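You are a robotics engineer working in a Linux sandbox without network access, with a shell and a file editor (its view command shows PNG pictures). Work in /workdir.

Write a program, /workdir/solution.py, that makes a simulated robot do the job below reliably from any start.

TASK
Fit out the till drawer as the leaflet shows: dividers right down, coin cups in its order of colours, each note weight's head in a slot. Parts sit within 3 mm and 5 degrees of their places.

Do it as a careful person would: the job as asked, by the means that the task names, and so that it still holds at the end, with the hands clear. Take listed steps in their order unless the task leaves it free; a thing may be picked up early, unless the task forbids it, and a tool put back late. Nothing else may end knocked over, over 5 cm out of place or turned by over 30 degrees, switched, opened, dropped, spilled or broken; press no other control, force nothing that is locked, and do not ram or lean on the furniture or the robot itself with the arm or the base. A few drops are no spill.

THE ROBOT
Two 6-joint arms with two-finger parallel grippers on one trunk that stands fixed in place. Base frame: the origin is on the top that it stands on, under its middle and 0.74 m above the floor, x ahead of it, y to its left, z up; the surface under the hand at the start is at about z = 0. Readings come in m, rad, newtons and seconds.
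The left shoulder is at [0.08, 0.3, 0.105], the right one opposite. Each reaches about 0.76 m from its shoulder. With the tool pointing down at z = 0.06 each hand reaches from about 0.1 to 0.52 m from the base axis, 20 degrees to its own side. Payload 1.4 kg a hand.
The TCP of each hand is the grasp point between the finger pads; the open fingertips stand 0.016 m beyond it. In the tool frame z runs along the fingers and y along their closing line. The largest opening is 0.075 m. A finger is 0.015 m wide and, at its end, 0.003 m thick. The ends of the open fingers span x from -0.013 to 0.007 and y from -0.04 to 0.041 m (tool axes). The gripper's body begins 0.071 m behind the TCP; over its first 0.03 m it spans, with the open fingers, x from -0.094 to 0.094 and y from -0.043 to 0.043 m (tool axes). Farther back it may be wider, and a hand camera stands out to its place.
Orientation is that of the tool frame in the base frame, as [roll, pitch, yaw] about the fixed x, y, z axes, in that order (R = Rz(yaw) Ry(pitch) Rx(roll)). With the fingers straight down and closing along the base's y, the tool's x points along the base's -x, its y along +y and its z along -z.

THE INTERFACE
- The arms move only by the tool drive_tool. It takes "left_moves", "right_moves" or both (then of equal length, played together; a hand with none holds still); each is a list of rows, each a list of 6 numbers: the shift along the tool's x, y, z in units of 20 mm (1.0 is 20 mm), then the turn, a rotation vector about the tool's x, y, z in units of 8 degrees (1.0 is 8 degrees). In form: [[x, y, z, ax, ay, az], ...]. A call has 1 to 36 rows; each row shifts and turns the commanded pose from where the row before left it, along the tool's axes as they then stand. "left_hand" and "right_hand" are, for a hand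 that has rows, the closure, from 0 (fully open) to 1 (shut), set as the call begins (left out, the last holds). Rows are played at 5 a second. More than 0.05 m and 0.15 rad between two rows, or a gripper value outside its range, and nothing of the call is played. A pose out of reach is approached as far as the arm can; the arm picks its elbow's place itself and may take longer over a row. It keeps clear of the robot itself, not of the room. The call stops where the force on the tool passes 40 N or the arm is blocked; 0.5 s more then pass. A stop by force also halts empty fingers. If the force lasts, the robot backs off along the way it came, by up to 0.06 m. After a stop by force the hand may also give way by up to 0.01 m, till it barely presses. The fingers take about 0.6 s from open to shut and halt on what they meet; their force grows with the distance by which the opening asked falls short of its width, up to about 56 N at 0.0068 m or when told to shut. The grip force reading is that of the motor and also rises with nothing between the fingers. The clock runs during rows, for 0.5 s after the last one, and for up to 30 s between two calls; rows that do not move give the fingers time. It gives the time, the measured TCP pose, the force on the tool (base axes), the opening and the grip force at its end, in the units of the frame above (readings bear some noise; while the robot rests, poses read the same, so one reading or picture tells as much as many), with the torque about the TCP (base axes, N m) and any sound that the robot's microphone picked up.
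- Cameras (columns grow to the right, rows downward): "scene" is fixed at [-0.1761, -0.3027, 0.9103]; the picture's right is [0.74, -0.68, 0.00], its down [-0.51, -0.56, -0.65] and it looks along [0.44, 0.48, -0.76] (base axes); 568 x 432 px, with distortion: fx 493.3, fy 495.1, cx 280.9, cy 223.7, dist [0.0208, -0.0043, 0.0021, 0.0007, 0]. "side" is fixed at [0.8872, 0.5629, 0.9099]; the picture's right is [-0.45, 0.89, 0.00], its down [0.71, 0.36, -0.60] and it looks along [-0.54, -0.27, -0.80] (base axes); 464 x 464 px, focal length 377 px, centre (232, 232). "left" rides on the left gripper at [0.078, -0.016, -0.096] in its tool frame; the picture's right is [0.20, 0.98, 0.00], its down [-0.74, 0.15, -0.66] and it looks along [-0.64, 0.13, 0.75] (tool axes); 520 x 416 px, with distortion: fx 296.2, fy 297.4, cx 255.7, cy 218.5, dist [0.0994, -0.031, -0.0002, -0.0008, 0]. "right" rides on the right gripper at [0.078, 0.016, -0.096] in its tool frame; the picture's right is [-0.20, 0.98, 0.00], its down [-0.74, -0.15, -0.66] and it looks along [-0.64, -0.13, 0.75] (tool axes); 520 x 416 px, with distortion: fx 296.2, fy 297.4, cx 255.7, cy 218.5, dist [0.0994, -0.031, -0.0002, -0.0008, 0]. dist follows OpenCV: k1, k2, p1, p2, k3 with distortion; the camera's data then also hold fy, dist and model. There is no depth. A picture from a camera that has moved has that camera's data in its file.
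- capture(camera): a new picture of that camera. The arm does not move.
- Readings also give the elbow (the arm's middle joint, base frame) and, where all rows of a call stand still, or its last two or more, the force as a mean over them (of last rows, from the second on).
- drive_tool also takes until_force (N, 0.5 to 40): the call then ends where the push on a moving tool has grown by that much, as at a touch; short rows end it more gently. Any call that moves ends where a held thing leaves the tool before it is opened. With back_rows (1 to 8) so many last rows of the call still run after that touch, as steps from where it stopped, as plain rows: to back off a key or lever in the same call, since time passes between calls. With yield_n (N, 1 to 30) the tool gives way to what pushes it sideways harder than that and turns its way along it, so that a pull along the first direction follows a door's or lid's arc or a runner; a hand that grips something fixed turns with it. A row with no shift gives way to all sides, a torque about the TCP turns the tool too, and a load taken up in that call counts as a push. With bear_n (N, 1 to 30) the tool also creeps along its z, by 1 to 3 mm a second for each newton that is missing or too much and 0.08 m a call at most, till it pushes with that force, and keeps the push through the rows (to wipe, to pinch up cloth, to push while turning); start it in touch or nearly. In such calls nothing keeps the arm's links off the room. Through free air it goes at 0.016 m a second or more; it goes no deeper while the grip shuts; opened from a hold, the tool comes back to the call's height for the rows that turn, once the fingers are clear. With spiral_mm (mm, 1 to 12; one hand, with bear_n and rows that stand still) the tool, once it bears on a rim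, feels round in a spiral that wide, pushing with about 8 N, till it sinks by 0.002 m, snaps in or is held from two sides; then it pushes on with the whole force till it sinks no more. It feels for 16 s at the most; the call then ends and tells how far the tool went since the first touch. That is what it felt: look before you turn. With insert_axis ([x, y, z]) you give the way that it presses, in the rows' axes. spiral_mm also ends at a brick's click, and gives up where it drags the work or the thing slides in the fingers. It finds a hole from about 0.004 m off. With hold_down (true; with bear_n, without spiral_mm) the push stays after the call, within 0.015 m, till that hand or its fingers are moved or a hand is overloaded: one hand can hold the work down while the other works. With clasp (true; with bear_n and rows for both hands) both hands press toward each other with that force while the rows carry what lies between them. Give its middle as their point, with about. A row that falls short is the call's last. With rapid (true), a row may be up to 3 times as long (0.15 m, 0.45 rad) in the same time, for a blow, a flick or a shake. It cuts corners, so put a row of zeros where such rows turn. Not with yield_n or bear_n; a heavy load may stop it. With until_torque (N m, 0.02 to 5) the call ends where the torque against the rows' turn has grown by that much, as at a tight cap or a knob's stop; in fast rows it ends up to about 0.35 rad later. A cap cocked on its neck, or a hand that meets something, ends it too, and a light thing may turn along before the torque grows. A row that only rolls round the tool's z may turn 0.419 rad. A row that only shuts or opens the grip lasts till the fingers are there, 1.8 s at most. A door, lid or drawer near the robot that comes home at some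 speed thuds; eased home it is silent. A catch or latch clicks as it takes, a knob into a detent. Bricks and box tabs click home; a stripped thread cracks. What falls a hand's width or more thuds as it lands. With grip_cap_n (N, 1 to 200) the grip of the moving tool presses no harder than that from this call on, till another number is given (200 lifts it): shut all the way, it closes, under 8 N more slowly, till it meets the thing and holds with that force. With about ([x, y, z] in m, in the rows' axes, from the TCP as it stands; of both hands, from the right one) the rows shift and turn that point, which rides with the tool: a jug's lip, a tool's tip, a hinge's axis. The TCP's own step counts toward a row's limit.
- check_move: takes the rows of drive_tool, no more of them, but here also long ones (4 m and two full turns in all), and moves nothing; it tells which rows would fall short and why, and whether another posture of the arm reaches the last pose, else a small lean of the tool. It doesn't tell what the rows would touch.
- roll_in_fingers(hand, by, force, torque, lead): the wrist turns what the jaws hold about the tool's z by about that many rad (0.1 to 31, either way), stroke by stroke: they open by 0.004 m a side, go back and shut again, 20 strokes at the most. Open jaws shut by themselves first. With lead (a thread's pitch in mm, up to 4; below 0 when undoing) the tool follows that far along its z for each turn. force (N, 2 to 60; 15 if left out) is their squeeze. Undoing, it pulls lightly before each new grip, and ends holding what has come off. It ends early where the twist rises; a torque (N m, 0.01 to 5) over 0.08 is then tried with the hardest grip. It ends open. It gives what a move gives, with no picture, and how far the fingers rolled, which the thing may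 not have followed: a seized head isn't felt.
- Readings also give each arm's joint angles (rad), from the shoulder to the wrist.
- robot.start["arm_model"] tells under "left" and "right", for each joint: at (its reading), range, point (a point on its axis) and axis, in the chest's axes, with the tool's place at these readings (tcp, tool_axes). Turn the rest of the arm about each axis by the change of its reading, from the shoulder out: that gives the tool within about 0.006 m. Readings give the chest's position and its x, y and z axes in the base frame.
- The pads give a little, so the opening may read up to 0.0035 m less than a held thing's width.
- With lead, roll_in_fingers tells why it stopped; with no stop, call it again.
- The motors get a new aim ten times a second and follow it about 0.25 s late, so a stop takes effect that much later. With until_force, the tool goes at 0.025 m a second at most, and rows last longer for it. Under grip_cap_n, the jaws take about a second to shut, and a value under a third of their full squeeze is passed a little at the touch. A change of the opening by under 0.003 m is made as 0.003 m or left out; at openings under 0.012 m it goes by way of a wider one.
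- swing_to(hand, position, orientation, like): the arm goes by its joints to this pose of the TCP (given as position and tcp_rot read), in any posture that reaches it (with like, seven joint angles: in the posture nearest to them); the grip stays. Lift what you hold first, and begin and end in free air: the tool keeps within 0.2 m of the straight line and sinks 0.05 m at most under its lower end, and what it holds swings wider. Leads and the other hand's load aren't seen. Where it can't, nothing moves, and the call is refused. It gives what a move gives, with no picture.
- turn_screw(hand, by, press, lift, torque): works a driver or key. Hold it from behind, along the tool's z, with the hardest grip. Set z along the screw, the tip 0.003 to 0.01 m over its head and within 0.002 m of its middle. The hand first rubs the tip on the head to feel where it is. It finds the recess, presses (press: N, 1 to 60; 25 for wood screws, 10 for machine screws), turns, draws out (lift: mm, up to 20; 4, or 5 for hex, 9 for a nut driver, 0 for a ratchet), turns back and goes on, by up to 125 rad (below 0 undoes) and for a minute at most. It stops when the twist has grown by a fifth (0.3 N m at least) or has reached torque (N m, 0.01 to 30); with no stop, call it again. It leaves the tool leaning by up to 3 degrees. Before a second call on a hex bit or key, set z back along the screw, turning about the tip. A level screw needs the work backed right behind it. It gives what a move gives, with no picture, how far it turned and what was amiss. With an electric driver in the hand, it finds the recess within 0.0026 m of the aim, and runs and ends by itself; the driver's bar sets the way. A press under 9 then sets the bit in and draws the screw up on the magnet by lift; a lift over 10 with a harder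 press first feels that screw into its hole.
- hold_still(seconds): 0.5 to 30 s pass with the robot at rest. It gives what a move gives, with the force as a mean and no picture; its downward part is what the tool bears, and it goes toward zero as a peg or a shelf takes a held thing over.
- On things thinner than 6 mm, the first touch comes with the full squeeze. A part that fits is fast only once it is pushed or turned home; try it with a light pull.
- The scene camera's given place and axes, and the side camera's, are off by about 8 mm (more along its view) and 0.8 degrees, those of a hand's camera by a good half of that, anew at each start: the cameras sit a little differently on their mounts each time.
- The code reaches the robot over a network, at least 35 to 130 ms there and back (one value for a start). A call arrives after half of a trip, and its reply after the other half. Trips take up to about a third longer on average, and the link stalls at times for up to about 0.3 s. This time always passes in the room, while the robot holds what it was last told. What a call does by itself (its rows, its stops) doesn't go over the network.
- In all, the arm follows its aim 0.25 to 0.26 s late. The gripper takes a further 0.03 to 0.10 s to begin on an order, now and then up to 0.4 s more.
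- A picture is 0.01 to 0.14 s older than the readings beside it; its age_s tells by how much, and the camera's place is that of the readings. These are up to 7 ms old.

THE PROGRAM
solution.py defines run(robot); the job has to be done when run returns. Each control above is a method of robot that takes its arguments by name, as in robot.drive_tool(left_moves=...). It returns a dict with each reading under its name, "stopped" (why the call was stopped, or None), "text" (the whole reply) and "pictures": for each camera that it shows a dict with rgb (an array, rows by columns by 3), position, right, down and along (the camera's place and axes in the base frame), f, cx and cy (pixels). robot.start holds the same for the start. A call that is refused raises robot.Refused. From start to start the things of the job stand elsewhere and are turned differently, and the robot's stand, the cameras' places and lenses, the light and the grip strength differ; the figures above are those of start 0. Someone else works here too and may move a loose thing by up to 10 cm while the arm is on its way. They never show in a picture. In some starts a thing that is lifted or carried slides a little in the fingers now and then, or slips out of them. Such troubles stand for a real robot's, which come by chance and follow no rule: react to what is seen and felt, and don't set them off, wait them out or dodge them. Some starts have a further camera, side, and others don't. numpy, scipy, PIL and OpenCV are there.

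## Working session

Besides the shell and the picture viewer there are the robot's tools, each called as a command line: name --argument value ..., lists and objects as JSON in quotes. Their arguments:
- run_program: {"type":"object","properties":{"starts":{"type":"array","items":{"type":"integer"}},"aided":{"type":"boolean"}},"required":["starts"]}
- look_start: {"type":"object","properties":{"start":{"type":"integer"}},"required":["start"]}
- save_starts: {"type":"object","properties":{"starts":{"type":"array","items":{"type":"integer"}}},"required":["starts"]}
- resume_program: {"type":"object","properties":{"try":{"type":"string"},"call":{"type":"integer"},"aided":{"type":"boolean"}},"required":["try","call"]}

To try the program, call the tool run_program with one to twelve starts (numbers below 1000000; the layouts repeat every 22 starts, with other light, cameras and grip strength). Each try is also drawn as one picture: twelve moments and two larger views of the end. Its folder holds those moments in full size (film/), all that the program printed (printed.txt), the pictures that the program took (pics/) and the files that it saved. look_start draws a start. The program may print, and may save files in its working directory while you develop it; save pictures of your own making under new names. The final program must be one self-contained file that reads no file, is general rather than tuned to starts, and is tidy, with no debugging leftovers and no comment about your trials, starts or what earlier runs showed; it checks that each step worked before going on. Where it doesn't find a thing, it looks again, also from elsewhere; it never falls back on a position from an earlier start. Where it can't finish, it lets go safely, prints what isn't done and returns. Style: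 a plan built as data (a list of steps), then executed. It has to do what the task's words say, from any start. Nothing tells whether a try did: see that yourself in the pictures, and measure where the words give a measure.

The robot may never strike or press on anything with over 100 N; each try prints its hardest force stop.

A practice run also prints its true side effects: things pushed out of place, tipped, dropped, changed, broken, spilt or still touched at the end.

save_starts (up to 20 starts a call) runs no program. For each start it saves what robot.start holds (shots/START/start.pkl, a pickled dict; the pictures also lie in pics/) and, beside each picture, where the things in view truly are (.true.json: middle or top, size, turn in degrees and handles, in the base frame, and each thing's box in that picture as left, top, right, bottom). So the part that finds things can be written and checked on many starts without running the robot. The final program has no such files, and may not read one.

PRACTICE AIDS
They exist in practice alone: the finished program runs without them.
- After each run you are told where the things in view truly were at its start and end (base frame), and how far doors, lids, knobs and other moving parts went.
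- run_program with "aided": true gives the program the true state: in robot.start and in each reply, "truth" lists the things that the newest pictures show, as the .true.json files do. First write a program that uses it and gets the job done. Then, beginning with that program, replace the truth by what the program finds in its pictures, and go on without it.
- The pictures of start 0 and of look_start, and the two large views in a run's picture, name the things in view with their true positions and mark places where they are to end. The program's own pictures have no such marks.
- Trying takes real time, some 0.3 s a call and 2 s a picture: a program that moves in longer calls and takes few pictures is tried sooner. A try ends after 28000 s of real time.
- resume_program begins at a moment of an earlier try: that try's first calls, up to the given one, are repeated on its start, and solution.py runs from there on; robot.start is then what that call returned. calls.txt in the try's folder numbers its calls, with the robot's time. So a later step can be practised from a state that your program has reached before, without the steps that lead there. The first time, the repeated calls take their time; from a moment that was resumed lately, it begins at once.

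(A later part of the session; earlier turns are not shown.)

run_program --starts '[117,118,119,120,121,122,123,124,125,126,127,128]' --aided true

```text
start 117: the program ran to its end; ended at 135 s after 62 calls; force stops 0; side effects: none; picture: runs/034_start117/film.png
truly, at the start (base frame, m): till drawer middle [0.274, 0.136, 0.033], turned -90.0 degrees; long divider middle [0.29, 0.575, 0.029], turned 16.0 degrees; short divider middle [0.303, 0.527, 0.029], turned 16.0 degrees; short divider middle [0.317, 0.478, 0.029], turned 16.0 degrees; short divider middle [0.331, 0.43, 0.029], turned 16.0 degrees; coin cup middle [0.369, -0.263, 0.019], turned 177.0 degrees; coin cup middle [0.107, -0.13, 0.019], turned 105.0 degrees; coin cup middle [0.224, -0.273, 0.019], turned -81.0 degrees; coin cup middle [0.273, -0.118, 0.019], turned 54.0 degrees; note weight middle [0.425, -0.105, 0.021], turned -83.0 degrees; note weight middle [0.551, -0.1, 0.021], turned -73.0 degrees; note weight middle [0.41, -0.188, 0.021], turned -95.0 degrees; note weight middle [0.455, -0.319, 0.021], turned -162.0 degrees; till drawer leaflet middle [0.549, 0.156, 0.133], turned -90.0 degrees; divider rack middle [0.31, 0.503, 0.009], turned -74.0 degrees
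truly, at the end (base frame, m): till drawer middle [0.274, 0.136, 0.033], turned -90.0 degrees; long divider middle [0.29, 0.575, 0.029], turned 16.0 degrees; short divider middle [0.303, 0.527, 0.029], turned 16.0 degrees; short divider middle [0.317, 0.478, 0.029], turned 16.0 degrees; short divider middle [0.331, 0.43, 0.029], turned 16.0 degrees; coin cup middle [0.369, -0.263, 0.019], turned 177.0 degrees; coin cup middle [0.107, -0.13, 0.019], turned 105.0 degrees; coin cup middle [0.224, -0.273, 0.019], turned -81.0 degrees; coin cup middle [0.273, -0.118, 0.019], turned 54.0 degrees; note weight middle [0.425, -0.105, 0.021], turned -83.0 degrees; note weight middle [0.551, -0.1, 0.021], turned -73.0 degrees; note weight middle [0.41, -0.188, 0.021], turned -95.0 degrees; note weight middle [0.455, -0.319, 0.021], turned -162.0 degrees; divider rack middle [0.31, 0.503, 0.009], turned -74.0 degrees; till drawer leaflet middle [0.549, 0.156, 0.133], turned -90.0 degrees
dr1/0 ra2/0 le1/0 lo1/0 sh3/0 sh2/0 sh2/0 re2/1 ye2/0 bl2/0 wh2/0 no2/0 no2/0 no2/0 no2/0 ['r', 'y', 'b', 'w'] 246s

start 118: the program ran to its end; ended at 125 s after 63 calls; force stops 0; side effects: none; picture: runs/034_start118/film.png
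truly, at the start (base frame, m): till drawer middle [0.304, -0.13, 0.033], turned -88.0 degrees; long divider middle [0.326, 0.26, 0.029], turned 15.0 degrees; short divider middle [0.339, 0.212, 0.029], turned 15.0 degrees; short divider middle [0.352, 0.163, 0.029], turned 15.0 degrees; short divider middle [0.365, 0.115, 0.029], turned 15.0 degrees; coin cup middle [0.336, -0.609, 0.019], turned 99.0 degrees; coin cup middle [0.118, -0.494, 0.019], turned 168.0 degrees; coin cup middle [0.053, -0.619, 0.019], turned 47.0 degrees; coin cup middle [0.22, -0.372, 0.019], turned -173.0 degrees; note weight middle [0.519, -0.465, 0.021], turned 0.0 degrees; note weight middle [0.449, -0.356, 0.021], turned 102.0 degrees; note weight middle [0.418, -0.451, 0.021], turned -11.0 degrees; note weight middle [0.452, -0.639, 0.021], turned -134.0 degrees; divider rack middle [0.345, 0.188, 0.009], turned -75.0 degrees; till drawer leaflet middle [0.607, -0.096, 0.133], turned -89.0 degrees
truly, at the end (base frame, m): till drawer middle [0.304, -0.13, 0.033], turned -88.0 degrees; long divider middle [0.326, 0.26, 0.029], turned 15.0 degrees; short divider middle [0.339, 0.212, 0.029], turned 15.0 degrees; short divider middle [0.352, 0.163, 0.029], turned 15.0 degrees; short divider middle [0.365, 0.115, 0.029], turned 15.0 degrees; coin cup middle [0.336, -0.609, 0.019], turned 99.0 degrees; coin cup middle [0.118, -0.494, 0.019], turned 168.0 degrees; coin cup middle [0.053, -0.619, 0.019], turned 47.0 degrees; coin cup middle [0.22, -0.372, 0.019], turned -173.0 degrees; note weight middle [0.519, -0.465, 0.021], turned 0.0 degrees; note weight middle [0.449, -0.356, 0.021], turned 102.0 degrees; note weight middle [0.418, -0.451, 0.021], turned -11.0 degrees; note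 weight middle [0.452, -0.639, 0.021], turned -134.0 degrees; divider rack middle [0.345, 0.188, 0.009], turned -75.0 degrees
dr2/1 ra5/1 le4/0 lo5/1 sh5/0 sh4/0 sh4/1 re4/1 ye2/1 bl3/1 wh1/1 no5/1 no4/0 no3/1 no4/0 ['r', 'y', 'b', 'w'] 230s

start 119: the program ran to its end; ended at 148 s after 66 calls; force stops 0; side effects: none; picture: runs/034_start119/film.png
truly, at the start (base frame, m): till drawer middle [0.3, 0.161, 0.033], turned -95.0 degrees; long divider middle [0.366, 0.59, 0.029], turned -7.0 degrees; short divider middle [0.36, 0.54, 0.029], turned -7.0 degrees; short divider middle [0.353, 0.491, 0.029], turned -7.0 degrees; short divider middle [0.347, 0.441, 0.029], turned -7.0 degrees; coin cup middle [0.383, -0.343, 0.019], turned -152.0 degrees; coin cup middle [0.153, -0.123, 0.019], turned -69.0 degrees; coin cup middle [0.241, -0.284, 0.019], turned -125.0 degrees; coin cup middle [0.263, -0.166, 0.019], turned -95.0 degrees; note weight middle [0.448, -0.083, 0.021], turned 76.0 degrees; note weight middle [0.425, -0.139, 0.021], turned -91.0 degrees; note weight middle [0.374, -0.209, 0.021], turned 82.0 degrees; note weight middle [0.545, -0.238, 0.021], turned 173.0 degrees; divider rack middle [0.357, 0.516, 0.009], turned -97.0 degrees
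truly, at the end (base frame, m): till drawer middle [0.3, 0.161, 0.033], turned -95.0 degrees; long divider middle [0.366, 0.59, 0.029], turned -7.0 degrees; short divider middle [0.36, 0.54, 0.029], turned -7.0 degrees; short divider middle [0.353, 0.491, 0.029], turned -7.0 degrees; short divider middle [0.347, 0.441, 0.029], turned -7.0 degrees; coin cup middle [0.383, -0.343, 0.019], turned -152.0 degrees; coin cup middle [0.153, -0.123, 0.019], turned -69.0 degrees; coin cup middle [0.241, -0.284, 0.019], turned -125.0 degrees; coin cup middle [0.263, -0.166, 0.019], turned -95.0 degrees; note weight middle [0.448, -0.083, 0.021], turned 76.0 degrees; note weight middle [0.425, -0.139, 0.021], turned -91.0 degrees; note weight middle [0.374, -0.209, 0.021], turned 82.0 degrees; note weight middle [0.545, -0.238, 0.021], turned 173.0 degrees; divider rack middle [0.357, 0.516, 0.009], turned -97.0 degrees
dr2/0 ra1/0 le4/0 lo1/0 sh0/0 sh1/0 sh1/0 re2/0 ye1/0 bl2/1 wh2/0 no3/0 no3/0 no3/0 no2/0 ['r', 'y', 'b', 'w'] 285s

start 120: the program ran to its end; ended at 110 s after 62 calls; force stops 0; side effects: none; picture: runs/034_start120/film.png
truly, at the start (base frame, m): till drawer middle [0.332, 0.326, 0.033], turned -7.0 degrees; long divider middle [0.27, 0.685, 0.029], turned 1.0 degrees; short divider middle [0.271, 0.635, 0.029], turned 1.0 degrees; short divider middle [0.271, 0.585, 0.029], turned 1.0 degrees; short divider middle [0.272, 0.535, 0.029], turned 1.0 degrees; coin cup middle [0.463, -0.12, 0.019], turned -133.0 degrees; coin cup middle [0.18, 0.003, 0.019], turned -83.0 degrees; coin cup middle [0.351, -0.135, 0.019], turned 161.0 degrees; coin cup middle [0.295, 0.033, 0.019], turned -16.0 degrees; note weight middle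 [0.493, 0.062, 0.021], turned -59.0 degrees; note weight middle [0.437, 0.13, 0.021], turned -91.0 degrees; note weight middle [0.454, -0.034, 0.021], turned -83.0 degrees; note weight middle [0.598, -0.128, 0.021], turned 74.0 degrees; till drawer leaflet middle [0.669, 0.253, 0.133], turned -94.0 degrees; divider rack middle [0.271, 0.61, 0.009], turned -89.0 degrees
truly, at the end (base frame, m): till drawer middle [0.332, 0.326, 0.033], turned -7.0 degrees; long divider middle [0.27, 0.685, 0.029], turned 1.0 degrees; short divider middle [0.271, 0.635, 0.029], turned 1.0 degrees; short divider middle [0.271, 0.585, 0.029], turned 1.0 degrees; short divider middle [0.272, 0.535, 0.029], turned 1.0 degrees; coin cup middle [0.463, -0.12, 0.019], turned -133.0 degrees; coin cup middle [0.18, 0.003, 0.019], turned -83.0 degrees; coin cup middle [0.351, -0.135, 0.019], turned 161.0 degrees; coin cup middle [0.295, 0.033, 0.019], turned -16.0 degrees; note weight middle [0.493, 0.062, 0.021], turned -59.0 degrees; note weight middle [0.437, 0.13, 0.021], turned -91.0 degrees; note weight middle [0.454, -0.034, 0.021], turned -83.0 degrees; note weight middle [0.598, -0.128, 0.021], turned 74.0 degrees; divider rack middle [0.271, 0.61, 0.009], turned -89.0 degrees
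dr1/0 ra1/0 le3/0 lo1/0 sh1/0 sh1/0 sh1/0 re3/0 ye2/0 bl2/0 wh2/0 no2/0 no2/0 no2/0 no5/0 ['r', 'y', 'b', 'w'] 156s

start 121: the program ran to its end; ended at 143 s after 66 calls; force stops 0; side effects: none; picture: runs/034_start121/film.png
truly, at the start (base frame, m): till drawer middle [0.267, 0.002, 0.033], turned -82.0 degrees; long divider middle [0.259, 0.411, 0.029], turned -7.0 degrees; short divider middle [0.253, 0.362, 0.029], turned -7.0 degrees; short divider middle [0.246, 0.312, 0.029], turned -7.0 degrees; short divider middle [0.24, 0.263, 0.029], turned -7.0 degrees; coin cup middle [0.29, -0.448, 0.019], turned -28.0 degrees; coin cup middle [0.026, -0.133, 0.019], turned -100.0 degrees; coin cup middle [0.111, -0.489, 0.019], turned 80.0 degrees; coin cup middle [0.246, -0.273, 0.019], turned 163.0 degrees; note weight middle [0.434, -0.252, 0.021], turned -91.0 degrees; note weight middle [0.361, -0.362, 0.021], turned -107.0 degrees; note weight middle [0.513, -0.371, 0.021], turned 133.0 degrees; note weight middle [0.433, -0.49, 0.021], turned 95.0 degrees; divider rack middle [0.249, 0.337, 0.009], turned -97.0 degrees; till drawer leaflet middle [0.563, 0.011, 0.133], turned -87.0 degrees
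truly, at the end (base frame, m): till drawer middle [0.267, 0.002, 0.033], turned -82.0 degrees; long divider middle [0.259, 0.411, 0.029], turned -7.0 degrees; short divider middle [0.253, 0.362, 0.029], turned -7.0 degrees; short divider middle [0.246, 0.312, 0.029], turned -7.0 degrees; short divider middle [0.24, 0.263, 0.029], turned -7.0 degrees; coin cup middle [0.29, -0.448, 0.019], turned -28.0 degrees; coin cup middle [0.026, -0.133, 0.019], turned -100.0 degrees; coin cup middle [0.111, -0.489, 0.019], turned 80.0 degrees; coin cup middle [0.246, -0.273, 0.019], turned 163.0 degrees; note weight middle [0.434, -0.252, 0.021], turned -91.0 degrees; note weight middle [0.361, -0.362, 0.021], turned -107.0 degrees; note weight middle [0.513, -0.371, 0.021], turned 133.0 degrees; note weight middle [0.433, -0.49, 0.021], turned 95.0 degrees; divider rack middle [0.249, 0.337, 0.009], turned -97.0 degrees; till drawer leaflet middle [0.563, 0.011, 0.133], turned -87.0 degrees
dr3/1 ra2/1 le4/0 lo4/1 sh3/1 sh2/1 sh2/1 re9/1 ye7/1 bl10/1 wh7/1 no8/1 no10/0 no7/1 no7/1 ['r', 'y', 'b', 'w'] 266s

start 122: the program ran to its end; ended at 128 s after 62 calls; force stops 0; side effects: none; picture: runs/034_start122/film.png
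truly, at the start (base frame, m): till drawer middle [0.383, 0.31, 0.033], turned -88.0 degrees; long divider middle [0.253, 0.707, 0.029], turned 12.0 degrees; short divider middle [0.263, 0.658, 0.029], turned 12.0 degrees; short divider middle [0.274, 0.609, 0.029], turned 12.0 degrees; short divider middle [0.284, 0.56, 0.029], turned 12.0 degrees; coin cup middle [0.354, -0.109, 0.019], turned -109.0 degrees; coin cup middle [0.148, 0.041, 0.019], turned -52.0 degrees; coin cup middle [0.129, -0.092, 0.019], turned -137.0 degrees; coin cup middle [0.345, 0.048, 0.019], turned -113.0 degrees; note weight middle [0.473, 0.065, 0.021], turned -82.0 degrees; note weight middle [0.526, -0.004, 0.021], turned -98.0 degrees; note weight middle [0.485, -0.057, 0.021], turned -103.0 degrees; note weight middle [0.627, -0.163, 0.021], turned -34.0 degrees; till drawer leaflet middle [0.672, 0.25, 0.133], turned -87.0 degrees; divider rack middle [0.268, 0.634, 0.009], turned -78.0 degrees
truly, at the end (base frame, m): till drawer middle [0.383, 0.31, 0.033], turned -88.0 degrees; long divider middle [0.253, 0.707, 0.029], turned 12.0 degrees; short divider middle [0.263, 0.658, 0.029], turned 12.0 degrees; short divider middle [0.274, 0.609, 0.029], turned 12.0 degrees; short divider middle [0.284, 0.56, 0.029], turned 12.0 degrees; coin cup middle [0.354, -0.109, 0.019], turned -109.0 degrees; coin cup middle [0.148, 0.041, 0.019], turned -52.0 degrees; coin cup middle [0.129, -0.092, 0.019], turned -137.0 degrees; coin cup middle [0.345, 0.048, 0.019], turned -113.0 degrees; note weight middle [0.473, 0.065, 0.021], turned -82.0 degrees; note weight middle [0.526, -0.004, 0.021], turned -98.0 degrees; note weight middle [0.485, -0.057, 0.021], turned -103.0 degrees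; note weight middle [0.627, -0.163, 0.021], turned -34.0 degrees; divider rack middle [0.268, 0.634, 0.009], turned -78.0 degrees
dr8/1 ra10/1 le10/1 lo10/1 sh10/1 sh9/1 sh9/1 re7/1 ye4/1 bl3/1 wh7/1 no10/0 no10/1 no9/1 no12/1 ['r', 'y', 'b', 'w'] 221s

start 123: the program ran to its end; ended at 123 s after 63 calls; force stops 0; side effects: none; picture: runs/034_start123/film.png
truly, at the start (base frame, m): till drawer middle [0.328, 0.165, 0.033], turned -91.0 degrees; long divider middle [0.358, 0.561, 0.029], turned -4.0 degrees; short divider middle [0.354, 0.511, 0.029], turned -4.0 degrees; short divider middle [0.351, 0.461, 0.029], turned -4.0 degrees; short divider middle [0.347, 0.411, 0.029], turned -4.0 degrees; coin cup middle [0.281, -0.276, 0.019], turned 36.0 degrees; coin cup middle [0.107, -0.147, 0.019], turned -116.0 degrees; coin cup middle [0.166, -0.271, 0.019], turned -63.0 degrees; coin cup middle [0.28, -0.085, 0.019], turned -151.0 degrees; note weight middle [0.434, -0.092, 0.021], turned -81.0 degrees; note weight middle [0.321, -0.176, 0.021], turned -78.0 degrees; note weight middle [0.543, -0.184, 0.021], turned 127.0 degrees; note weight middle [0.379, -0.293, 0.021], turned -6.0 degrees; divider rack middle [0.353, 0.486, 0.009], turned -94.0 degrees; till drawer leaflet middle [0.626, 0.117, 0.133], turned -87.0 degrees
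truly, at the end (base frame, m): till drawer middle [0.328, 0.165, 0.033], turned -91.0 degrees; long divider middle [0.358, 0.561, 0.029], turned -4.0 degrees; short divider middle [0.354, 0.511, 0.029], turned -4.0 degrees; short divider middle [0.351, 0.461, 0.029], turned -4.0 degrees; short divider middle [0.347, 0.411, 0.029], turned -4.0 degrees; coin cup middle [0.281, -0.276, 0.019], turned 36.0 degrees; coin cup middle [0.107, -0.147, 0.019], turned -116.0 degrees; coin cup middle [0.166, -0.271, 0.019], turned -63.0 degrees; coin cup middle [0.28, -0.085, 0.019], turned -151.0 degrees; note weight middle [0.434, -0.092, 0.021], turned -81.0 degrees; note weight middle [0.321, -0.176, 0.021], turned -78.0 degrees; note weight middle [0.543, -0.184, 0.021], turned 127.0 degrees; note weight middle [0.379, -0.293, 0.021], turned -6.0 degrees; divider rack middle [0.353, 0.486, 0.009], turned -94.0 degrees; till drawer leaflet middle [0.626, 0.117, 0.133], turned -87.0 degrees
dr0/0 ra0/0 le1/0 lo0/0 sh0/0 sh0/0 sh1/0 re2/0 ye2/0 bl2/0 wh1/0 no1/0 no1/0 no1/0 no1/0 ['r', 'y', 'b', 'w'] 228s

start 124: the program ran to its end; ended at 163 s after 72 calls; force stops 0; side effects: none; picture: runs/034_start124/film.png
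truly, at the start (base frame, m): till drawer middle [0.287, 0.158, 0.033], turned -87.0 degrees; long divider middle [0.348, 0.566, 0.029], turned -13.0 degrees; short divider middle [0.337, 0.517, 0.029], turned -13.0 degrees; short divider middle [0.325, 0.468, 0.029], turned -13.0 degrees; short divider middle [0.313, 0.42, 0.029], turned -13.0 degrees; coin cup middle [0.296, -0.256, 0.019], turned 109.0 degrees; coin cup middle [0.053, -0.136, 0.019], turned -57.0 degrees; coin cup middle [0.174, -0.227, 0.019], turned 84.0 degrees; coin cup middle [0.291, -0.129, 0.019], turned -12.0 degrees; note weight middle [0.447, -0.091, 0.021], turned -91.0 degrees; note weight middle [0.473, -0.145, 0.021], turned -98.0 degrees; note weight middle [0.476, -0.2, 0.021], turned -91.0 degrees; note weight middle [0.438, -0.292, 0.021], turned -138.0 degrees; divider rack middle [0.331, 0.493, 0.009], turned -103.0 degrees
truly, at the end (base frame, m): till drawer middle [0.287, 0.158, 0.033], turned -87.0 degrees; long divider middle [0.348, 0.566, 0.029], turned -13.0 degrees; short divider middle [0.337, 0.517, 0.029], turned -13.0 degrees; short divider middle [0.325, 0.468, 0.029], turned -13.0 degrees; short divider middle [0.313, 0.42, 0.029], turned -13.0 degrees; coin cup middle [0.296, -0.256, 0.019], turned 109.0 degrees; coin cup middle [0.053, -0.136, 0.019], turned -57.0 degrees; coin cup middle [0.174, -0.227, 0.019], turned 84.0 degrees; coin cup middle [0.291, -0.129, 0.019], turned -12.0 degrees; note weight middle [0.447, -0.091, 0.021], turned -91.0 degrees; note weight middle [0.473, -0.145, 0.021], turned -98.0 degrees; note weight middle [0.476, -0.2, 0.021], turned -91.0 degrees; note weight middle [0.438, -0.292, 0.021], turned -138.0 degrees;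 divider rack middle [0.331, 0.493, 0.009], turned -103.0 degrees
dr3/0 ra3/0 le3/0 lo3/0 sh4/0 sh4/0 sh3/0 re3/1 ye2/0 bl3/0 wh4/0 no4/0 no3/0 no4/0 no3/0 ['r', 'y', 'b', 'w'] 290s

start 125: the program ran to its end; ended at 134 s after 64 calls; force stops 0; side effects: none; picture: runs/034_start125/film.png
truly, at the start (base frame, m): till drawer middle [0.315, -0.141, 0.033], turned -88.0 degrees; long divider middle [0.34, 0.278, 0.029], turned 19.0 degrees; short divider middle [0.357, 0.231, 0.029], turned 19.0 degrees; short divider middle [0.373, 0.184, 0.029], turned 19.0 degrees; short divider middle [0.39, 0.137, 0.029], turned 19.0 degrees; coin cup middle [0.3, -0.553, 0.019], turned -68.0 degrees; coin cup middle [0.127, -0.456, 0.019], turned 122.0 degrees; coin cup middle [0.079, -0.592, 0.019], turned 135.0 degrees; coin cup middle [0.242, -0.438, 0.019], turned -93.0 degrees; note weight middle [0.445, -0.39, 0.021], turned -90.0 degrees; note weight middle [0.388, -0.479, 0.021], turned -17.0 degrees; note weight middle [0.604, -0.418, 0.021], turned 81.0 degrees; note weight middle [0.548, -0.537, 0.021], turned 34.0 degrees; divider rack middle [0.365, 0.208, 0.009], turned -71.0 degrees
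truly, at the end (base frame, m): till drawer middle [0.315, -0.141, 0.033], turned -88.0 degrees; long divider middle [0.34, 0.278, 0.029], turned 19.0 degrees; short divider middle [0.357, 0.231, 0.029], turned 19.0 degrees; short divider middle [0.373, 0.184, 0.029], turned 19.0 degrees; short divider middle [0.39, 0.137, 0.029], turned 19.0 degrees; coin cup middle [0.3, -0.553, 0.019], turned -68.0 degrees; coin cup middle [0.127, -0.456, 0.019], turned 122.0 degrees; coin cup middle [0.079, -0.592, 0.019], turned 135.0 degrees; coin cup middle [0.242, -0.438, 0.019], turned -93.0 degrees; note weight middle [0.445, -0.39, 0.021], turned -90.0 degrees; note weight middle [0.388, -0.479, 0.021], turned -17.0 degrees; note weight middle [0.604, -0.418, 0.021], turned 81.0 degrees; note weight middle [0.548, -0.537, 0.021], turned 34.0 degrees; divider rack middle [0.365, 0.208, 0.009], turned -71.0 degrees
dr5/1 ra6/0 le6/0 lo5/0 sh5/0 sh5/0 sh6/0 re6/0 ye6/0 bl5/0 wh6/1 no7/0 no7/0 no7/0 no7/0 ['r', 'y', 'b', 'w'] 256s

start 126: the program ran to its end; ended at 135 s after 61 calls; force stops 0; side effects: none; picture: runs/034_start126/film.png
truly, at the start (base frame, m): till drawer middle [0.33, 0.299, 0.033], turned -2.0 degrees; long divider middle [0.291, 0.656, 0.029], turned 8.0 degrees; short divider middle [0.298, 0.607, 0.029], turned 8.0 degrees; short divider middle [0.305, 0.557, 0.029], turned 8.0 degrees; short divider middle [0.312, 0.508, 0.029], turned 8.0 degrees; coin cup middle [0.359, -0.122, 0.019], turned 27.0 degrees; coin cup middle [0.222, 0.023, 0.019], turned 87.0 degrees; coin cup middle [0.165, -0.102, 0.019], turned 24.0 degrees; coin cup middle [0.36, 0.087, 0.019], turned -99.0 degrees; note weight middle [0.527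, 0.064, 0.021], turned -92.0 degrees; note weight middle [0.518, 0.014, 0.021], turned -80.0 degrees; note weight middle [0.524, -0.046, 0.021], turned -86.0 degrees; note weight middle [0.479, -0.146, 0.021], turned 86.0 degrees; till drawer leaflet middle [0.649, 0.303, 0.133], turned -89.0 degrees; divider rack middle [0.301, 0.582, 0.009], turned -82.0 degrees
truly, at the end (base frame, m): till drawer middle [0.33, 0.299, 0.033], turned -2.0 degrees; long divider middle [0.291, 0.656, 0.029], turned 8.0 degrees; short divider middle [0.298, 0.607, 0.029], turned 8.0 degrees; short divider middle [0.305, 0.557, 0.029], turned 8.0 degrees; short divider middle [0.312, 0.508, 0.029], turned 8.0 degrees; coin cup middle [0.359, -0.122, 0.019], turned 27.0 degrees; coin cup middle [0.222, 0.023, 0.019], turned 87.0 degrees; coin cup middle [0.165, -0.102, 0.019], turned 24.0 degrees; coin cup middle [0.36, 0.087, 0.019], turned -99.0 degrees; note weight middle [0.527, 0.064, 0.021], turned -92.0 degrees; note weight middle [0.518, 0.014, 0.021], turned -80.0 degrees; note weight middle [0.524, -0.046, 0.021], turned -86.0 degrees; note weight middle [0.479, -0.146, 0.021], turned 86.0 degrees; divider rack middle [0.301, 0.582, 0.009], turned -82.0 degrees; till drawer leaflet middle [0.649, 0.303, 0.133], turned -89.0 degrees
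dr1/0 ra2/0 le1/0 lo3/0 sh2/0 sh2/0 sh1/0 re2/0 ye3/0 bl3/1 wh1/0 no2/0 no1/0 no2/0 no2/0 ['r', 'y', 'b', 'w'] 255s

start 127: the program ran to its end; ended at 112 s after 64 calls; force stops 0; side effects: none; picture: runs/034_start127/film.png
truly, at the start (base frame, m): till drawer middle [0.31, 0.303, 0.033], turned -91.0 degrees; long divider middle [0.332, 0.723, 0.029], turned 20.0 degrees; short divider middle [0.349, 0.676, 0.029], turned 20.0 degrees; short divider middle [0.366, 0.629, 0.029], turned 20.0 degrees; short divider middle [0.383, 0.582, 0.029], turned 20.0 degrees; coin cup middle [0.479, -0.216, 0.019], turned 176.0 degrees; coin cup middle [0.206, 0.036, 0.019], turned 24.0 degrees; coin cup middle [0.187, -0.092, 0.019], turned 137.0 degrees; coin cup middle [0.326, 0.049, 0.019], turned -88.0 degrees; note weight middle [0.484, 0.058, 0.021], turned -80.0 degrees; note weight middle [0.476, 0.0, 0.021], turned -90.0 degrees; note weight middle [0.405, -0.058, 0.021], turned -77.0 degrees; note weight middle [0.559, -0.062, 0.021], turned 60.0 degrees; till drawer leaflet middle [0.661, 0.3, 0.133], turned -92.0 degrees; divider rack middle [0.357, 0.652, 0.009], turned -70.0 degrees
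truly, at the end (base frame, m): till drawer middle [0.31, 0.303, 0.033], turned -91.0 degrees; long divider middle [0.332, 0.723, 0.029], turned 20.0 degrees; short divider middle [0.349, 0.676, 0.029], turned 20.0 degrees; short divider middle [0.366, 0.629, 0.029], turned 20.0 degrees; short divider middle [0.383, 0.582, 0.029], turned 20.0 degrees; coin cup middle [0.479, -0.216, 0.019], turned 176.0 degrees; coin cup middle [0.206, 0.036, 0.019], turned 24.0 degrees; coin cup middle [0.187, -0.092, 0.019], turned 137.0 degrees; coin cup middle [0.326, 0.049, 0.019], turned -88.0 degrees; note weight middle [0.484, 0.058, 0.021], turned -80.0 degrees; note weight middle [0.476, 0.0, 0.021], turned -90.0 degrees; note weight middle [0.405, -0.058, 0.021], turned -77.0 degrees; note weight middle [0.559, -0.062, 0.021], turned 60.0 degrees; divider rack middle [0.357, 0.652, 0.009], turned -70.0 degrees; till drawer leaflet middle [0.661, 0.3, 0.133], turned -92.0 degrees
dr6/0 ra5/0 le5/0 lo5/0 sh5/0 sh5/0 sh5/0 re8/0 ye4/0 bl5/1 wh5/0 no6/1 no7/0 no6/1 no7/0 ['r', 'y', 'b', 'w'] 177s

start 128: the program ran to its end; ended at 183 s after 77 calls; force stops 0; side effects: none; picture: runs/034_start128/film.png
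truly, at the start (base frame, m): till drawer middle [0.304, 0.131, 0.033], turned -88.0 degrees; long divider middle [0.339, 0.565, 0.029], turned -21.0 degrees; short divider middle [0.321, 0.518, 0.029], turned -21.0 degrees; short divider middle [0.303, 0.471, 0.029], turned -21.0 degrees; short divider middle [0.286, 0.424, 0.029], turned -21.0 degrees; coin cup middle [0.354, -0.349, 0.019], turned -115.0 degrees; coin cup middle [0.09, -0.079, 0.019], turned -102.0 degrees; coin cup middle [0.279, -0.24, 0.019], turned 88.0 degrees; coin cup middle [0.287, -0.127, 0.019], turned -97.0 degrees; note weight middle [0.537, -0.057, 0.021], turned 121.0 degrees; note weight middle [0.524, -0.161, 0.021], turned 81.0 degrees; note weight middle [0.611, -0.237, 0.021], turned -118.0 degrees; note weight middle [0.448, -0.269, 0.021], turned -5.0 degrees; divider rack middle [0.312, 0.495, 0.009], turned -111.0 degrees; till drawer leaflet middle [0.595, 0.229, 0.133], turned -95.0 degrees
truly, at the end (base frame, m): till drawer middle [0.304, 0.131, 0.033], turned -88.0 degrees; long divider middle [0.339, 0.565, 0.029], turned -21.0 degrees; short divider middle [0.321, 0.518, 0.029], turned -21.0 degrees; short divider middle [0.303, 0.471, 0.029], turned -21.0 degrees; short divider middle [0.286, 0.424, 0.029], turned -21.0 degrees; coin cup middle [0.354, -0.349, 0.019], turned -115.0 degrees; coin cup middle [0.09, -0.079, 0.019], turned -102.0 degrees; coin cup middle [0.279, -0.24, 0.019], turned 88.0 degrees; coin cup middle [0.287, -0.127, 0.019], turned -97.0 degrees; note weight middle [0.537, -0.057, 0.021], turned 121.0 degrees; note weight middle [0.524, -0.161, 0.021], turned 81.0 degrees; note weight middle [0.611, -0.237, 0.021], turned -118.0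 degrees; note weight middle [0.448, -0.269, 0.021], turned -5.0 degrees; divider rack middle [0.312, 0.495, 0.009], turned -111.0 degrees
dr6/0 ra7/0 le6/0 lo7/0 sh7/0 sh7/0 sh6/0 re3/1 ye5/0 bl5/0 wh5/1 no6/1 no6/0 no5/0 no5/1 ['r', 'y', 'b', 'w'] 289s
```

```bash
cd /workdir && cp -r src dev/src_034 && cat src/a_geometry.py src/b_parts.py src/c_kinematics.py
```

```text
"""Fit out the till drawer: dividers, coin cups and note weights, as the leaflet shows.

The arms are soft and their readings are off by degrees, so all fine work is guided by the
hand cameras.  Edge models of the parts are fitted to every picture, and one Kalman filter
keeps the poses of the parts, the errors of the arms and the places of the cameras.
Lengths are in metres and angles in radians; poses are 4 x 4 matrices.
"""
import contextlib
import copy
import itertools
from collections import namedtuple

import cv2
import numpy as np
from scipy.spatial.transform import Rotation

MM = 1e-3
DEG = np.pi / 180
UP = (0, 0, 1)
HANDS = ("left", "right")


class Trouble(Exception):
    """A step did not work."""


class Hopeless(Trouble):
    """A step did not work, and trying again will not help."""


# ---------------------------------------------------------------- poses

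def pose(position=(0, 0, 0), turn=(0, 0, 0)):
    """The pose with this position and this rotation vector."""
    matrix = np.eye(4)
    matrix[:3, :3] = cv2.Rodrigues(np.array(turn, float))[0]
    matrix[:3, 3] = position
    return matrix


def flat_pose(x, y, yaw=0.0, z=0.0):
    return pose((x, y, z), (0, 0, yaw))


def pose_of(rotation, position):
    matrix = np.eye(4)
    matrix[:3, :3] = Rotation.from_matrix(rotation).as_matrix()
    matrix[:3, 3] = position
    return matrix


def inverse(matrix):
    out = np.zeros_like(matrix)
    back = np.swapaxes(matrix[..., :3, :3], -1, -2)
    out[..., :3, :3] = back
    out[..., :3, 3] = -(back @ matrix[..., :3, 3:])[..., 0]
    out[..., 3, 3] = 1
    return out


def carry(matrix, points):
    """The points, given in the pose's own frame, in the frame outside it."""
    return np.asarray(points) @ matrix[:3, :3].T + matrix[:3, 3]


def from_twist(twist):
    return pose(twist[:3], twist[3:])


def to_twist(matrix):
    return np.r_[matrix[:3, 3], Rotation.from_matrix(matrix[:3, :3]).as_rotvec()]


def is_near(first, second, tolerance):
    return (np.abs(to_twist(inverse(first) @ second)) < tolerance).all()


def adjoint(matrix):
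    """Takes a small shift and turn from the pose's own frame to the frame outside it."""
    out = np.zeros((6, 6))
    out[:3, :3] = out[3:, 3:] = matrix[:3, :3]
    out[:3, 3:] = np.cross(matrix[:3, 3], matrix[:3, :3].T).T
    return out


def turns(axis, angles):
    """Rotation matrices about one coordinate axis, for an array of angles."""
    angles = np.asarray(angles, float)
    out = np.zeros(angles.shape + (3, 3))
    i, j = (axis + 1) % 3, (axis + 2) % 3
    out[..., axis, axis] = 1
    out[..., i, i] = out[..., j, j] = np.cos(angles)
    out[..., j, i] = np.sin(angles)
    out[..., i, j] = -np.sin(angles)
    return out


def yaw_of(matrix):
    return np.arctan2(matrix[1, 0], matrix[0, 0])


def wrap(angle):
    return (angle + np.pi) % (2 * np.pi) - np.pi


def unit(vector):
    return vector / (np.linalg.norm(vector, axis=-1, keepdims=True) + 1e-12)


def lifted(matrix, height, up=UP):
    out = np.array(matrix)
    out[..., :3, 3] += np.multiply(height, up)
    return out


def in_batches(function, items, size):
    """The function's values for an array of items, worked out a few at a time to save memory."""
    return np.concatenate([function(items[first:first + size]) for first in range(0, max(len(items), 1), size)])


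HALF_TURN = flat_pose(0, 0, np.pi)


# ---------------------------------------------------------------- the things of the job

Edges = namedtuple("Edges", "points ways faces length")


class Shape:
    """A body made of boxes and upright posts, given in millimetres, with samples of its edges.

    A box is (x0, x1, y0, y1, z0, z1) and a post (x, y, radius, z0, z1).  Each edge sample has
    a point, the edge's direction, and the ways that lead from it over its two faces.  The solid
    is a coarser set of boxes to keep clear of; the patches are boxes for each of its paints.  Other
    things may stand on its floor, which then does not hide their lower edges.
    """

    def __init__(self, boxes, posts=(), solid=None, patches=None, spacing=2.0, floor=-1.0):
        self.floor = floor
        self.boxes = np.array(boxes, float).reshape(-1, 3, 2) * MM
        self.posts = np.array(posts, float).reshape(-1, 5) * MM
        around = [[(x - r, x + r), (y - r, y + r), (z0, z1)] for x, y, r, z0, z1 in self.posts]
        self.solid = np.array(list(self.boxes) + around) if solid is None else np.reshape(solid, (-1, 3, 2)) * MM
        self.patches = [np.reshape(patch, (-1, 3, 2)) * MM for patch in patches or [boxes]]
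        self.bounds = np.stack([self.solid[..., 0].min(0), self.solid[..., 1].max(0)], -1)
        self.corners = np.array(list(itertools.product(*self.bounds)))
        self.middle = self.bounds.mean(1)
        self.radius = np.linalg.norm(self.corners[0] - self.middle)
        self.sharp = self.sample_edges(spacing * MM)
        self.levers = np.sqrt(self.sharp.points.var(0).sum() - self.sharp.points.var(0))      # about each axis

    def holds(self, points):
        spans = points[:, None, :, None] - self.boxes
        return ((spans[..., 0] > 0) & (spans[..., 1] < 0)).all(2).any(1)

    def at_ends(self, points):
        """Which points belong to one end of the body's longest side, and which to the other."""
        halves = self.bounds[:, 1] - self.middle
        along = ((points - self.middle) / halves)[:, halves.argmax()]
        return along < -0.85, along > 0.85

    def sample_edges(self, spacing):
        """Samples the edges that stand out, leaving out the seams between boxes."""
        rows = []
        for box, axis, i, j in itertools.product(self.boxes, range(3), (0, 1), (0, 1)):
            way, first, second = np.eye(3)[[axis, (axis + 1) % 3, (axis + 2) % 3]]
            size = box[axis, 1] - box[axis, 0]
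            count = max(1, round(size / spacing))
            points = (np.outer(box[axis, 0] + (np.arange(count) + 0.5) * size / count, way)
                      + first * box[:, i] + second * box[:, j])
            filled = sum(self.holds(points + 0.2 * MM * (a * first + b * second)).astype(int)
                         for a in (-1, 1) for b in (-1, 1))
            rows += [np.r_[point, way, first * (1 - 2 * i), second * (1 - 2 * j), size / count]
                     for point in points[filled == 1]]
        rows = np.array(rows)
        return Edges(rows[:, :3], rows[:, 3:6], rows[:, 6:12].reshape(-1, 2, 3), rows[:, 12])

    def edges(self, eye):
        """The sharp edges, and the outlines of the posts as they are seen from this point."""
        parts = [self.sharp]
        for x, y, radius, low, high in self.posts:
            toward = np.arctan2(eye[1] - y, eye[0] - x)
            count = 10
            share = (np.arange(count) + 0.5) / count
            up = np.tile([0.0, 0.0, 1.0], (count, 1))
            for side in (-1, 1):
                out = turns(2, np.full(count, toward + side * np.pi / 2))[..., 0]
                points = [x, y, 0] + radius * out + up * (low + share * (high - low))[:, None]
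                parts.append(Edges(points, up, np.stack([-out, -out], 1), np.full(count, (high - low) / count)))
            rim = turns(2, toward + np.pi * (0.6 + 0.8 * share))
            parts.append(Edges([x, y, high] + (radius - 0.4 * MM) * rim[..., 0], rim[..., 1],
                               np.stack([-rim[..., 0]] * 2, 1), np.full(count, 0.8 * np.pi * radius / count)))
        return Edges(*map(np.concatenate, zip(*parts)))

    def hides(self, eye, points):
        """Whether the body stands between the eye and each point."""
        rays = points - eye
        reach = np.linalg.norm(rays, axis=1)
        rays = rays / reach[:, None] + 1e-12
        reach = reach - 0.6 * MM
        cuts = (self.boxes - eye[:, None])[None] / rays[:, None, :, None]
        enter = np.minimum(cuts[..., 0], cuts[..., 1]).max(2)
        leave = np.maximum(cuts[..., 0], cuts[..., 1]).min(2)
        hidden = ((leave > enter + 1e-5) & (enter < reach[:, None]) & (leave > 0)).any(1)
        for x, y, radius, low, high in self.posts:
            offset = eye[:2] - (x, y)
            flat, near = (rays[:, :2] ** 2).sum(1), rays[:, :2] @ offset
            square = near ** 2 - flat * (offset @ offset - (radius - 0.5 * MM) ** 2)
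            half = np.sqrt(np.maximum(square, 0))
            ends = np.sort((np.array([low, high]) - eye[2]) / rays[:, 2:], 1)
            enter, leave = np.maximum((-near - half) / flat, ends[:, 0]), np.minimum((half - near) / flat, ends[:, 1])
            hidden |= (leave > enter) & (enter < reach) & (leave > 0)
        return hidden

    def distance(self, points):
        """From each point to the body; below zero inside it."""
        solid = self.solid
        beyond = np.abs(points[..., None, :] - solid.mean(2)) - (solid[..., 1] - solid[..., 0]) / 2
        return (np.linalg.norm(np.maximum(beyond, 0), axis=-1) + np.minimum(beyond.max(-1), 0)).min(-1)


def between(half, gaps):
    """The stretches from -half to half that the gaps, each a (middle, width), leave."""
    ends = [-half] + [middle + side * width / 2 for middle, width in sorted(gaps) for side in (-1, 1)] + [half]
    return list(zip(ends[::2], ends[1::2]))


CROSSINGS = (-84, 0, 84)             # the short dividers' places along the drawer, in mm
BAYS = (-126, -42, 42, 126)          # the middles of the compartments between them
LONG_AT = -43                        # the long divider's place across the drawer
RACK_SLOTS = (-75, -25, 25, 75)
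FLOOR, RIM = 8 * MM, 60 * MM         # the drawer's floor and the top of its walls
DIVIDER_HEIGHT = 46 * MM


def drawer_shape():
    """The origin is under the middle of the inside; y runs from the green front to the back."""
    grooves = [(x, 7) for x in CROSSINGS]
    boxes = [(-185, 185, -140, -124, 0, 66), (-177, 177, -124, 134, 0, 8), (-177, 177, -124, -118, 8, 60),
             (-177, 177, 127.5, 134, 8, 60), (-177, -171, -118, 112, 8, 60), (171, 177, -118, 112, 8, 60)]
    boxes += [(*x, -118, -112, 8, 60) for x in between(171, grooves)]
    boxes += [(*x, *y, 8, 60) for x in ((-171, -165), (165, 171)) for y in between(112, [(LONG_AT, 7)])]
    boxes += [(*x, 112, 118, 8, 60) for x in between(177, grooves + [(x, 7.4) for x in BAYS])]
    boxes += [(*x, 118, 127.5, 8, 60) for x in between(177, [(x, 15.4) for x in BAYS])]
    solid = boxes[:2] + [(-177, 177, -124, -112, 0, 60), (-177, 177, 112, 134, 0, 60), (-177, -165, -124, 134, 0, 60),
                         (165, 177, -124, 134, 0, 60), (-12, 12, -162, -140, 0, 46)]
    return Shape(boxes, solid=solid, patches=[boxes[:1], boxes[1:]], spacing=3, floor=FLOOR)


def divider_shape(half, notches, low, high):
    """Along x, standing on z = 0; the notches are cut between the heights low and high."""
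    whole = (high, 46) if low == 0 else (0, low)
    boxes = [(-half, half, -3, 3, *whole)] + [(*x, -3, 3, low, high) for x in between(half, notches)]
    return Shape(boxes, solid=[(-half, half, -3, 3, 0, 46)])


DRAWER = drawer_shape()
RACK = Shape([(-95, 95, -80, 80, 0, 6)] + [(*x, -80, 80, 6, 18) for x in between(95, [(x, 8) for x in RACK_SLOTS])],
             solid=[(-95, 95, -80, 80, 0, 18)], spacing=3)
LONG = divider_shape(169, [(x, 8) for x in CROSSINGS], 22.5, 46)
SHORT = divider_shape(116, [(LONG_AT, 7)], 0, 23.4)
CUP = Shape([(-38, 38, -32, 32, 0, 3), (-38, 38, -32, -29.4, 3, 38), (-38, 38, 29.4, 32, 3, 38),
             (-38, -35.4, -29.4, 29.4, 3, 38), (35.4, 38, -29.4, 29.4, 3, 38), (-2, 2, -29.4, 29.4, 3, 38)])
WEIGHT = Shape([(-7.4, 7.4, -54.8, 38.7, 0, 5.1), (-2, 2, 33.7, 38.7, 5.1, 17.5), (-2, 2, 38.7, 49, 0, 17.5),
                (-6, 6, 49, 54.7, 0, 17.5)], posts=[(0, 0, 3.5, 5.1, 21.5), (0, 0, 6, 21.5, 41.5)], spacing=1.5)
LEAFLET = Shape([(-210, 210, 0, 1, 0, 298), (64, 188, -0.5, 0, 26, 114)],          # the sheet and its plan view
                solid=[(-212, 212, -4, 4, -12, 302), (-212, 212, 0, 175, -12, 200)], spacing=4,
                patches=[[(x0, x1, -1, -0.6, z0, z1) for x0, x1, z0, z1 in areas] for areas in (
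                    [(10, 200, 272, 292), (-200, 200, 141, 151), (-200, -100, 6, 20), (-190, 200, 225, 238)],
                    [(66, 186, 56, 112), (-55, 20, 70, 95), (-175, -122, 178, 200)])])
LEAFLET_LEAN = pose((0, 0, 10 * MM), (-30 * DEG, 0, 0))
PLAN_CUPS = [(x * MM, 0, 40 * MM) for x in (81.7, 111.7, 141.7, 171.7)]            # where the plan shows the cups


def lying(shape, about_x=0, about_y=0):
    """The pose of a thing that is turned by so many degrees and laid on the table."""
    turned = pose(turn=np.multiply((about_x, about_y, 0), DEG))
    corners = carry(turned, shape.corners)
    return pose(-np.r_[corners[:, :2].mean(0), corners[:, 2].min()]) @ turned


# How a dropped thing may come to rest.
RESTS = {LONG: [lying(LONG, angle) for angle in (0, 45, 90)],
         SHORT: [lying(SHORT, angle) for angle in (0, 45, -45, 90, -90)],
         CUP: [lying(CUP, *roll) for roll in ((0, 0), (90, 0), (0, 90), (180, 0))],
         WEIGHT: [lying(WEIGHT, *roll) for roll in ((0, 0), (0, 90), (0, -90), (150, 0), (-150, 0))]}

# Colours against the table's: a line through (log red/green, log blue/green), its width, and the log brightness.
Paint = namedtuple("Paint", "line width levels")
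PAINTS = {
    "table": Paint([(-0.02, 0.03), (0.02, -0.03)], 0.04, (-1.2, 0.6)),
    "wood": Paint([(0.17, -0.28), (0.42, -0.57)], 0.065, (-1.0, 1.2)),
    "green": Paint([(-0.14, -0.22), (0.0, -0.24)], 0.07, (-1.6, 0.4)),
    "walnut": Paint([(0.24, -0.26), (0.43, -0.55)], 0.07, (-2.0, -0.1)),
    "birch": Paint([(0.16, -0.28), (0.24, -0.36)], 0.05, (-0.6, 0.9)),
    "brass": Paint([(0.06, -0.12), (0.12, -0.42), (0.27, -0.65), (0.38, -1.0), (0.58, -1.6), (0.45, -0.82)],
                   0.09, (-1.4, 1.5)),
    "red": Paint([(0.5, -0.12), (1.6, -0.45)], 0.14, (-2.6, 0.5)),
    "yellow": Paint([(0.25, -0.6), (0.33, -1.1), (0.45, -1.9)], 0.1, (-2.0, 0.5)),
    "blue": Paint([(-0.14, 0.24), (-0.6, 0.55)], 0.07, (-2.2, 0.1)),
    "white": Paint([(0.08, -0.1), (0.15, -0.2)], 0.045, (-1.0, 1.2)),
}
CUP_COLOURS = ("red", "yellow", "blue", "white")

# The places in the drawer.
LONG_SEAT = flat_pose(0, LONG_AT * MM, 0, FLOOR)
SHORT_SEATS = [flat_pose(x * MM, 0, np.pi / 2, FLOOR) for x in CROSSINGS]
CUP_SEATS = [flat_pose(x * MM, -79 * MM, 0, FLOOR) for x in BAYS]
WEIGHT_SEATS = [flat_pose(x * MM, 70.9 * MM, 0, FLOOR) for x in BAYS]

# ---------------------------------------------------------------- the arms' kinematics

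JOINTS = [0, 1, 3, 4, 5, 6]          # the third of the seven readings is no joint
LINK_MASSES = (1.5, 1.0, 0.5, 0.4, 0.9)
Frames = namedtuple("Frames", "tool points axes link")


class Chain:
    """One arm: base yaw, three pitch joints, wrist yaw and roll.  Works on arrays of postures."""

    def __init__(self, start, hand):
        model = start["arm_model"][hand]
        at = np.array(model["at"])[JOINTS]
        points = np.array(model["point"])[JOINTS] + start["chest position"]
        axes = unit(np.array(model["axis"])[JOINTS])
        self.limits = np.array(model["range"])[JOINTS]
        self.sense = np.sign(axes[0, 2])
        self.base = np.array([points[0, 0], points[0, 1], points[1, 2]])
        self.reach_out = np.linalg.norm(points[1] - self.base)
        upper, fore = points[2] - points[1], points[3] - points[2]
        self.upper, self.fore = np.linalg.norm(upper), np.linalg.norm(fore)
        self.bend = at[2] - np.arccos(unit(upper) @ unit(fore))
        along = unit(np.cross(axes[4], axes[3])) * self.sense
        self.wrist = (points[4] - points[3]) @ along
        tcp = np.array(model["tcp"]) + start["chest position"]
        self.tip = np.array(model["tool_axes"]) @ (tcp - points[3] - self.wrist * along)
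        self.tip[1] = 0
        self.upright = np.eye(3)

    def mounted(self, mount):
        """The same arm with its base at this pose."""
        chain = copy.copy(self)
        chain.base, chain.upright = mount[:3, 3], mount[:3, :3]
        return chain

    def frames(self, q):
        """The tool's pose, a point and the axis of each joint, and the axes of the wrist link."""
        q = np.asarray(q, float)
        heading = self.upright @ turns(2, self.sense * q[..., 0])
        out, across, up = heading[..., 0], heading[..., 1], heading[..., 2]

        def leaning(angle):
            return np.sin(angle)[..., None] * out + np.cos(angle)[..., None] * up

        shoulder = self.base + self.reach_out * out
        elbow = shoulder + self.upper * leaning(q[..., 1])
        wrist = elbow + self.fore * leaning(q[..., 1] + q[..., 2] - self.bend)
        link = heading @ turns(1, q[..., 1:4].sum(-1))
        centre = wrist + self.wrist * link[..., 2]
        hand = link @ turns(0, self.sense * (q[..., 4] - np.pi / 2)) @ turns(2, self.sense * q[..., 5])
        tool = np.zeros(q.shape[:-1] + (4, 4))
        tool[..., :3, :3], tool[..., :3, 3], tool[..., 3, 3] = hand, centre + hand @ self.tip, 1
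        points = np.stack([self.base + 0 * out, shoulder, elbow, wrist, centre, centre], -2)
        axes = np.stack([self.sense * up, across, across, across,
                         self.sense * link[..., 0], self.sense * hand[..., 2]], -2)
        return Frames(tool, points, axes, link)

    def tool(self, q):
        return self.frames(q).tool

    def solve(self, tool):
        """The postures for these tool poses; NaN where the arm is too short."""
        centre = (tool[..., :3, 3] - tool[..., :3, :3] @ self.tip - self.base) @ self.upright
        yaw = np.arctan2(centre[..., 1], centre[..., 0])
        local = turns(2, -yaw) @ self.upright.T @ tool[..., :3, :3]
        pitch = np.arctan2(local[..., 0, 2], local[..., 2, 2]) % (2 * np.pi)
        out = np.hypot(centre[..., 0], centre[..., 1]) - self.reach_out - self.wrist * np.sin(pitch)
        up = centre[..., 2] - self.wrist * np.cos(pitch)
        cosine = (out ** 2 + up ** 2 - self.upper ** 2 - self.fore ** 2) / (2 * self.upper * self.fore)
        knee = np.where(np.abs(cosine) < 1, np.arccos(np.clip(cosine, -1, 1)), np.nan)
        shoulder = np.arctan2(out, up) - np.arctan2(self.fore * np.sin(knee), self.upper + self.fore * cosine)
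        elbow = knee + self.bend
        return np.stack([self.sense * yaw, shoulder, elbow, pitch - shoulder - elbow,
                         np.pi / 2 - self.sense * np.arcsin(np.clip(local[..., 1, 2], -1, 1)),
                         self.sense * np.arctan2(local[..., 1, 0], local[..., 1, 1])], -1)

    def jacobian(self, q):
        """The tool's shift and turn, in its own axes, for a small turn of each joint."""
        frames = self.frames(q)
        back = frames.tool[:3, :3].T
        return np.vstack([back @ np.cross(frames.axes, frames.tool[:3, 3] - frames.points).T,
                          back @ frames.axes.T])

    def load(self, q):
        """The torque of the arm's own weight on each joint."""
        frames = self.frames(q)
        joints = frames.points
        palm = frames.tool[..., :3, 3] + frames.tool[..., :3, :3] @ np.array([-0.03, 0, -0.1])
        middles = [(joints[..., i, :] + joints[..., i + 1, :]) / 2 for i in (1, 2, 3)]
        torque = np.zeros(np.shape(q))
        for last, (mass, middle) in enumerate(zip(LINK_MASSES, middles + [joints[..., 4, :], palm]), 2):
            moments = np.cross(middle[..., None, :] - joints[..., :last, :], [0, 0, -9.81 * mass])
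            torque[..., :last] += (moments * frames.axes[..., :last, :]).sum(-1)
        return torque

    def margin(self, q):
        """How far the postures are from the joints' ends, a straight elbow, and the camera meeting the shoulder."""
        frames = self.frames(q)
        camera = frames.tool[..., :3, :] @ np.array([0.082, 0, -0.104, 1])
        rooms = [np.minimum(q - self.limits[:, 0], self.limits[:, 1] - q).min(-1), (q[..., 2] - self.bend - 0.25) / 2,
                 8 * (np.linalg.norm(camera - frames.points[..., 1, :], axis=-1) - 0.073)]
        return np.nan_to_num(np.min(rooms, 0), nan=-1.0)

    def balls(self, q, opening):
        """The middles of the balls that enclose the fingers, the hand and the arm."""
        frames = self.frames(q)
        joints, tool = frames.points, frames.tool
        local = HAND_BALLS[:, :3] * [1, -self.sense, 1] + np.outer(HAND_BALLS[:, 4], [0, -self.sense * opening / 2, 0])
        hand = local @ np.swapaxes(tool[..., :3, :3], -1, -2) + tool[..., None, :3, 3]
        base, shoulder, elbow, wrist, centre = (joints[..., i, :] for i in range(5))
        forearm = (frames.link @ turns(1, -np.asarray(q)[..., 3]))[..., 2] * self.fore * np.cos(self.bend)
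        motor = centre - 0.085 * frames.link[..., 0]
        ends = np.stack([base * [1, 1, 0], shoulder, elbow, wrist - forearm, wrist, centre, motor], -2)
        link, share = ARM_BALLS[:, 0].astype(int), ARM_BALLS[:, 1:2]
        return np.concatenate([hand, ends[..., link, :] * (1 - share) + ends[..., link + 1, :] * share], -2)


def hand_balls():
    """Rows of x, y, z and radius in the left tool's frame, and the side to which the ball opens."""
    finger = [(13, 3, (-3, 3)), (7, 4, (-8, -2, 4)), (0, 5.5, (-13, -5, 3)), (-10, 8, (-20, -9, 1)),
              (-22, 11, (-28, -14, -1)), (-38, 15, (-44, -24, -4)), (-56, 18, (-78, -54, -30, -6)),
              (-72, 21, (-76, -44, -12))]
    rows = [(x, side * 0.85 * radius, z, radius, side) for z, radius, xs in finger for x in xs for side in (-1, 1)]
    rows += [(-44, 0, z, 38, 0) for z in (-95, -130, -165)]
    rows += [(0, 0, -120, 18, 0), (25, -5, -125, 18, 0), (50, -10, -122, 18, 0), (82, -17, -104, 30, 0)]
    return np.array(rows, float) * [MM, MM, MM, MM, 1]


HAND_BALLS = hand_balls()
ARM_BALLS = np.array([(link, share, radius) for link, radius, shares in (
    (5, 0.038, [0.5, 1]), (4, 0.042, [0.5, 1]), (3, 0.042, np.linspace(0.2, 1, 5)), (2, 0.05, [0.7]),
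    (1, 0.045, np.linspace(1, 0, 6)), (0, 0.05, [0.45])) for share in shares])
BALL_RADII = np.r_[HAND_BALLS[:, 3], ARM_BALLS[:, 2]]
```

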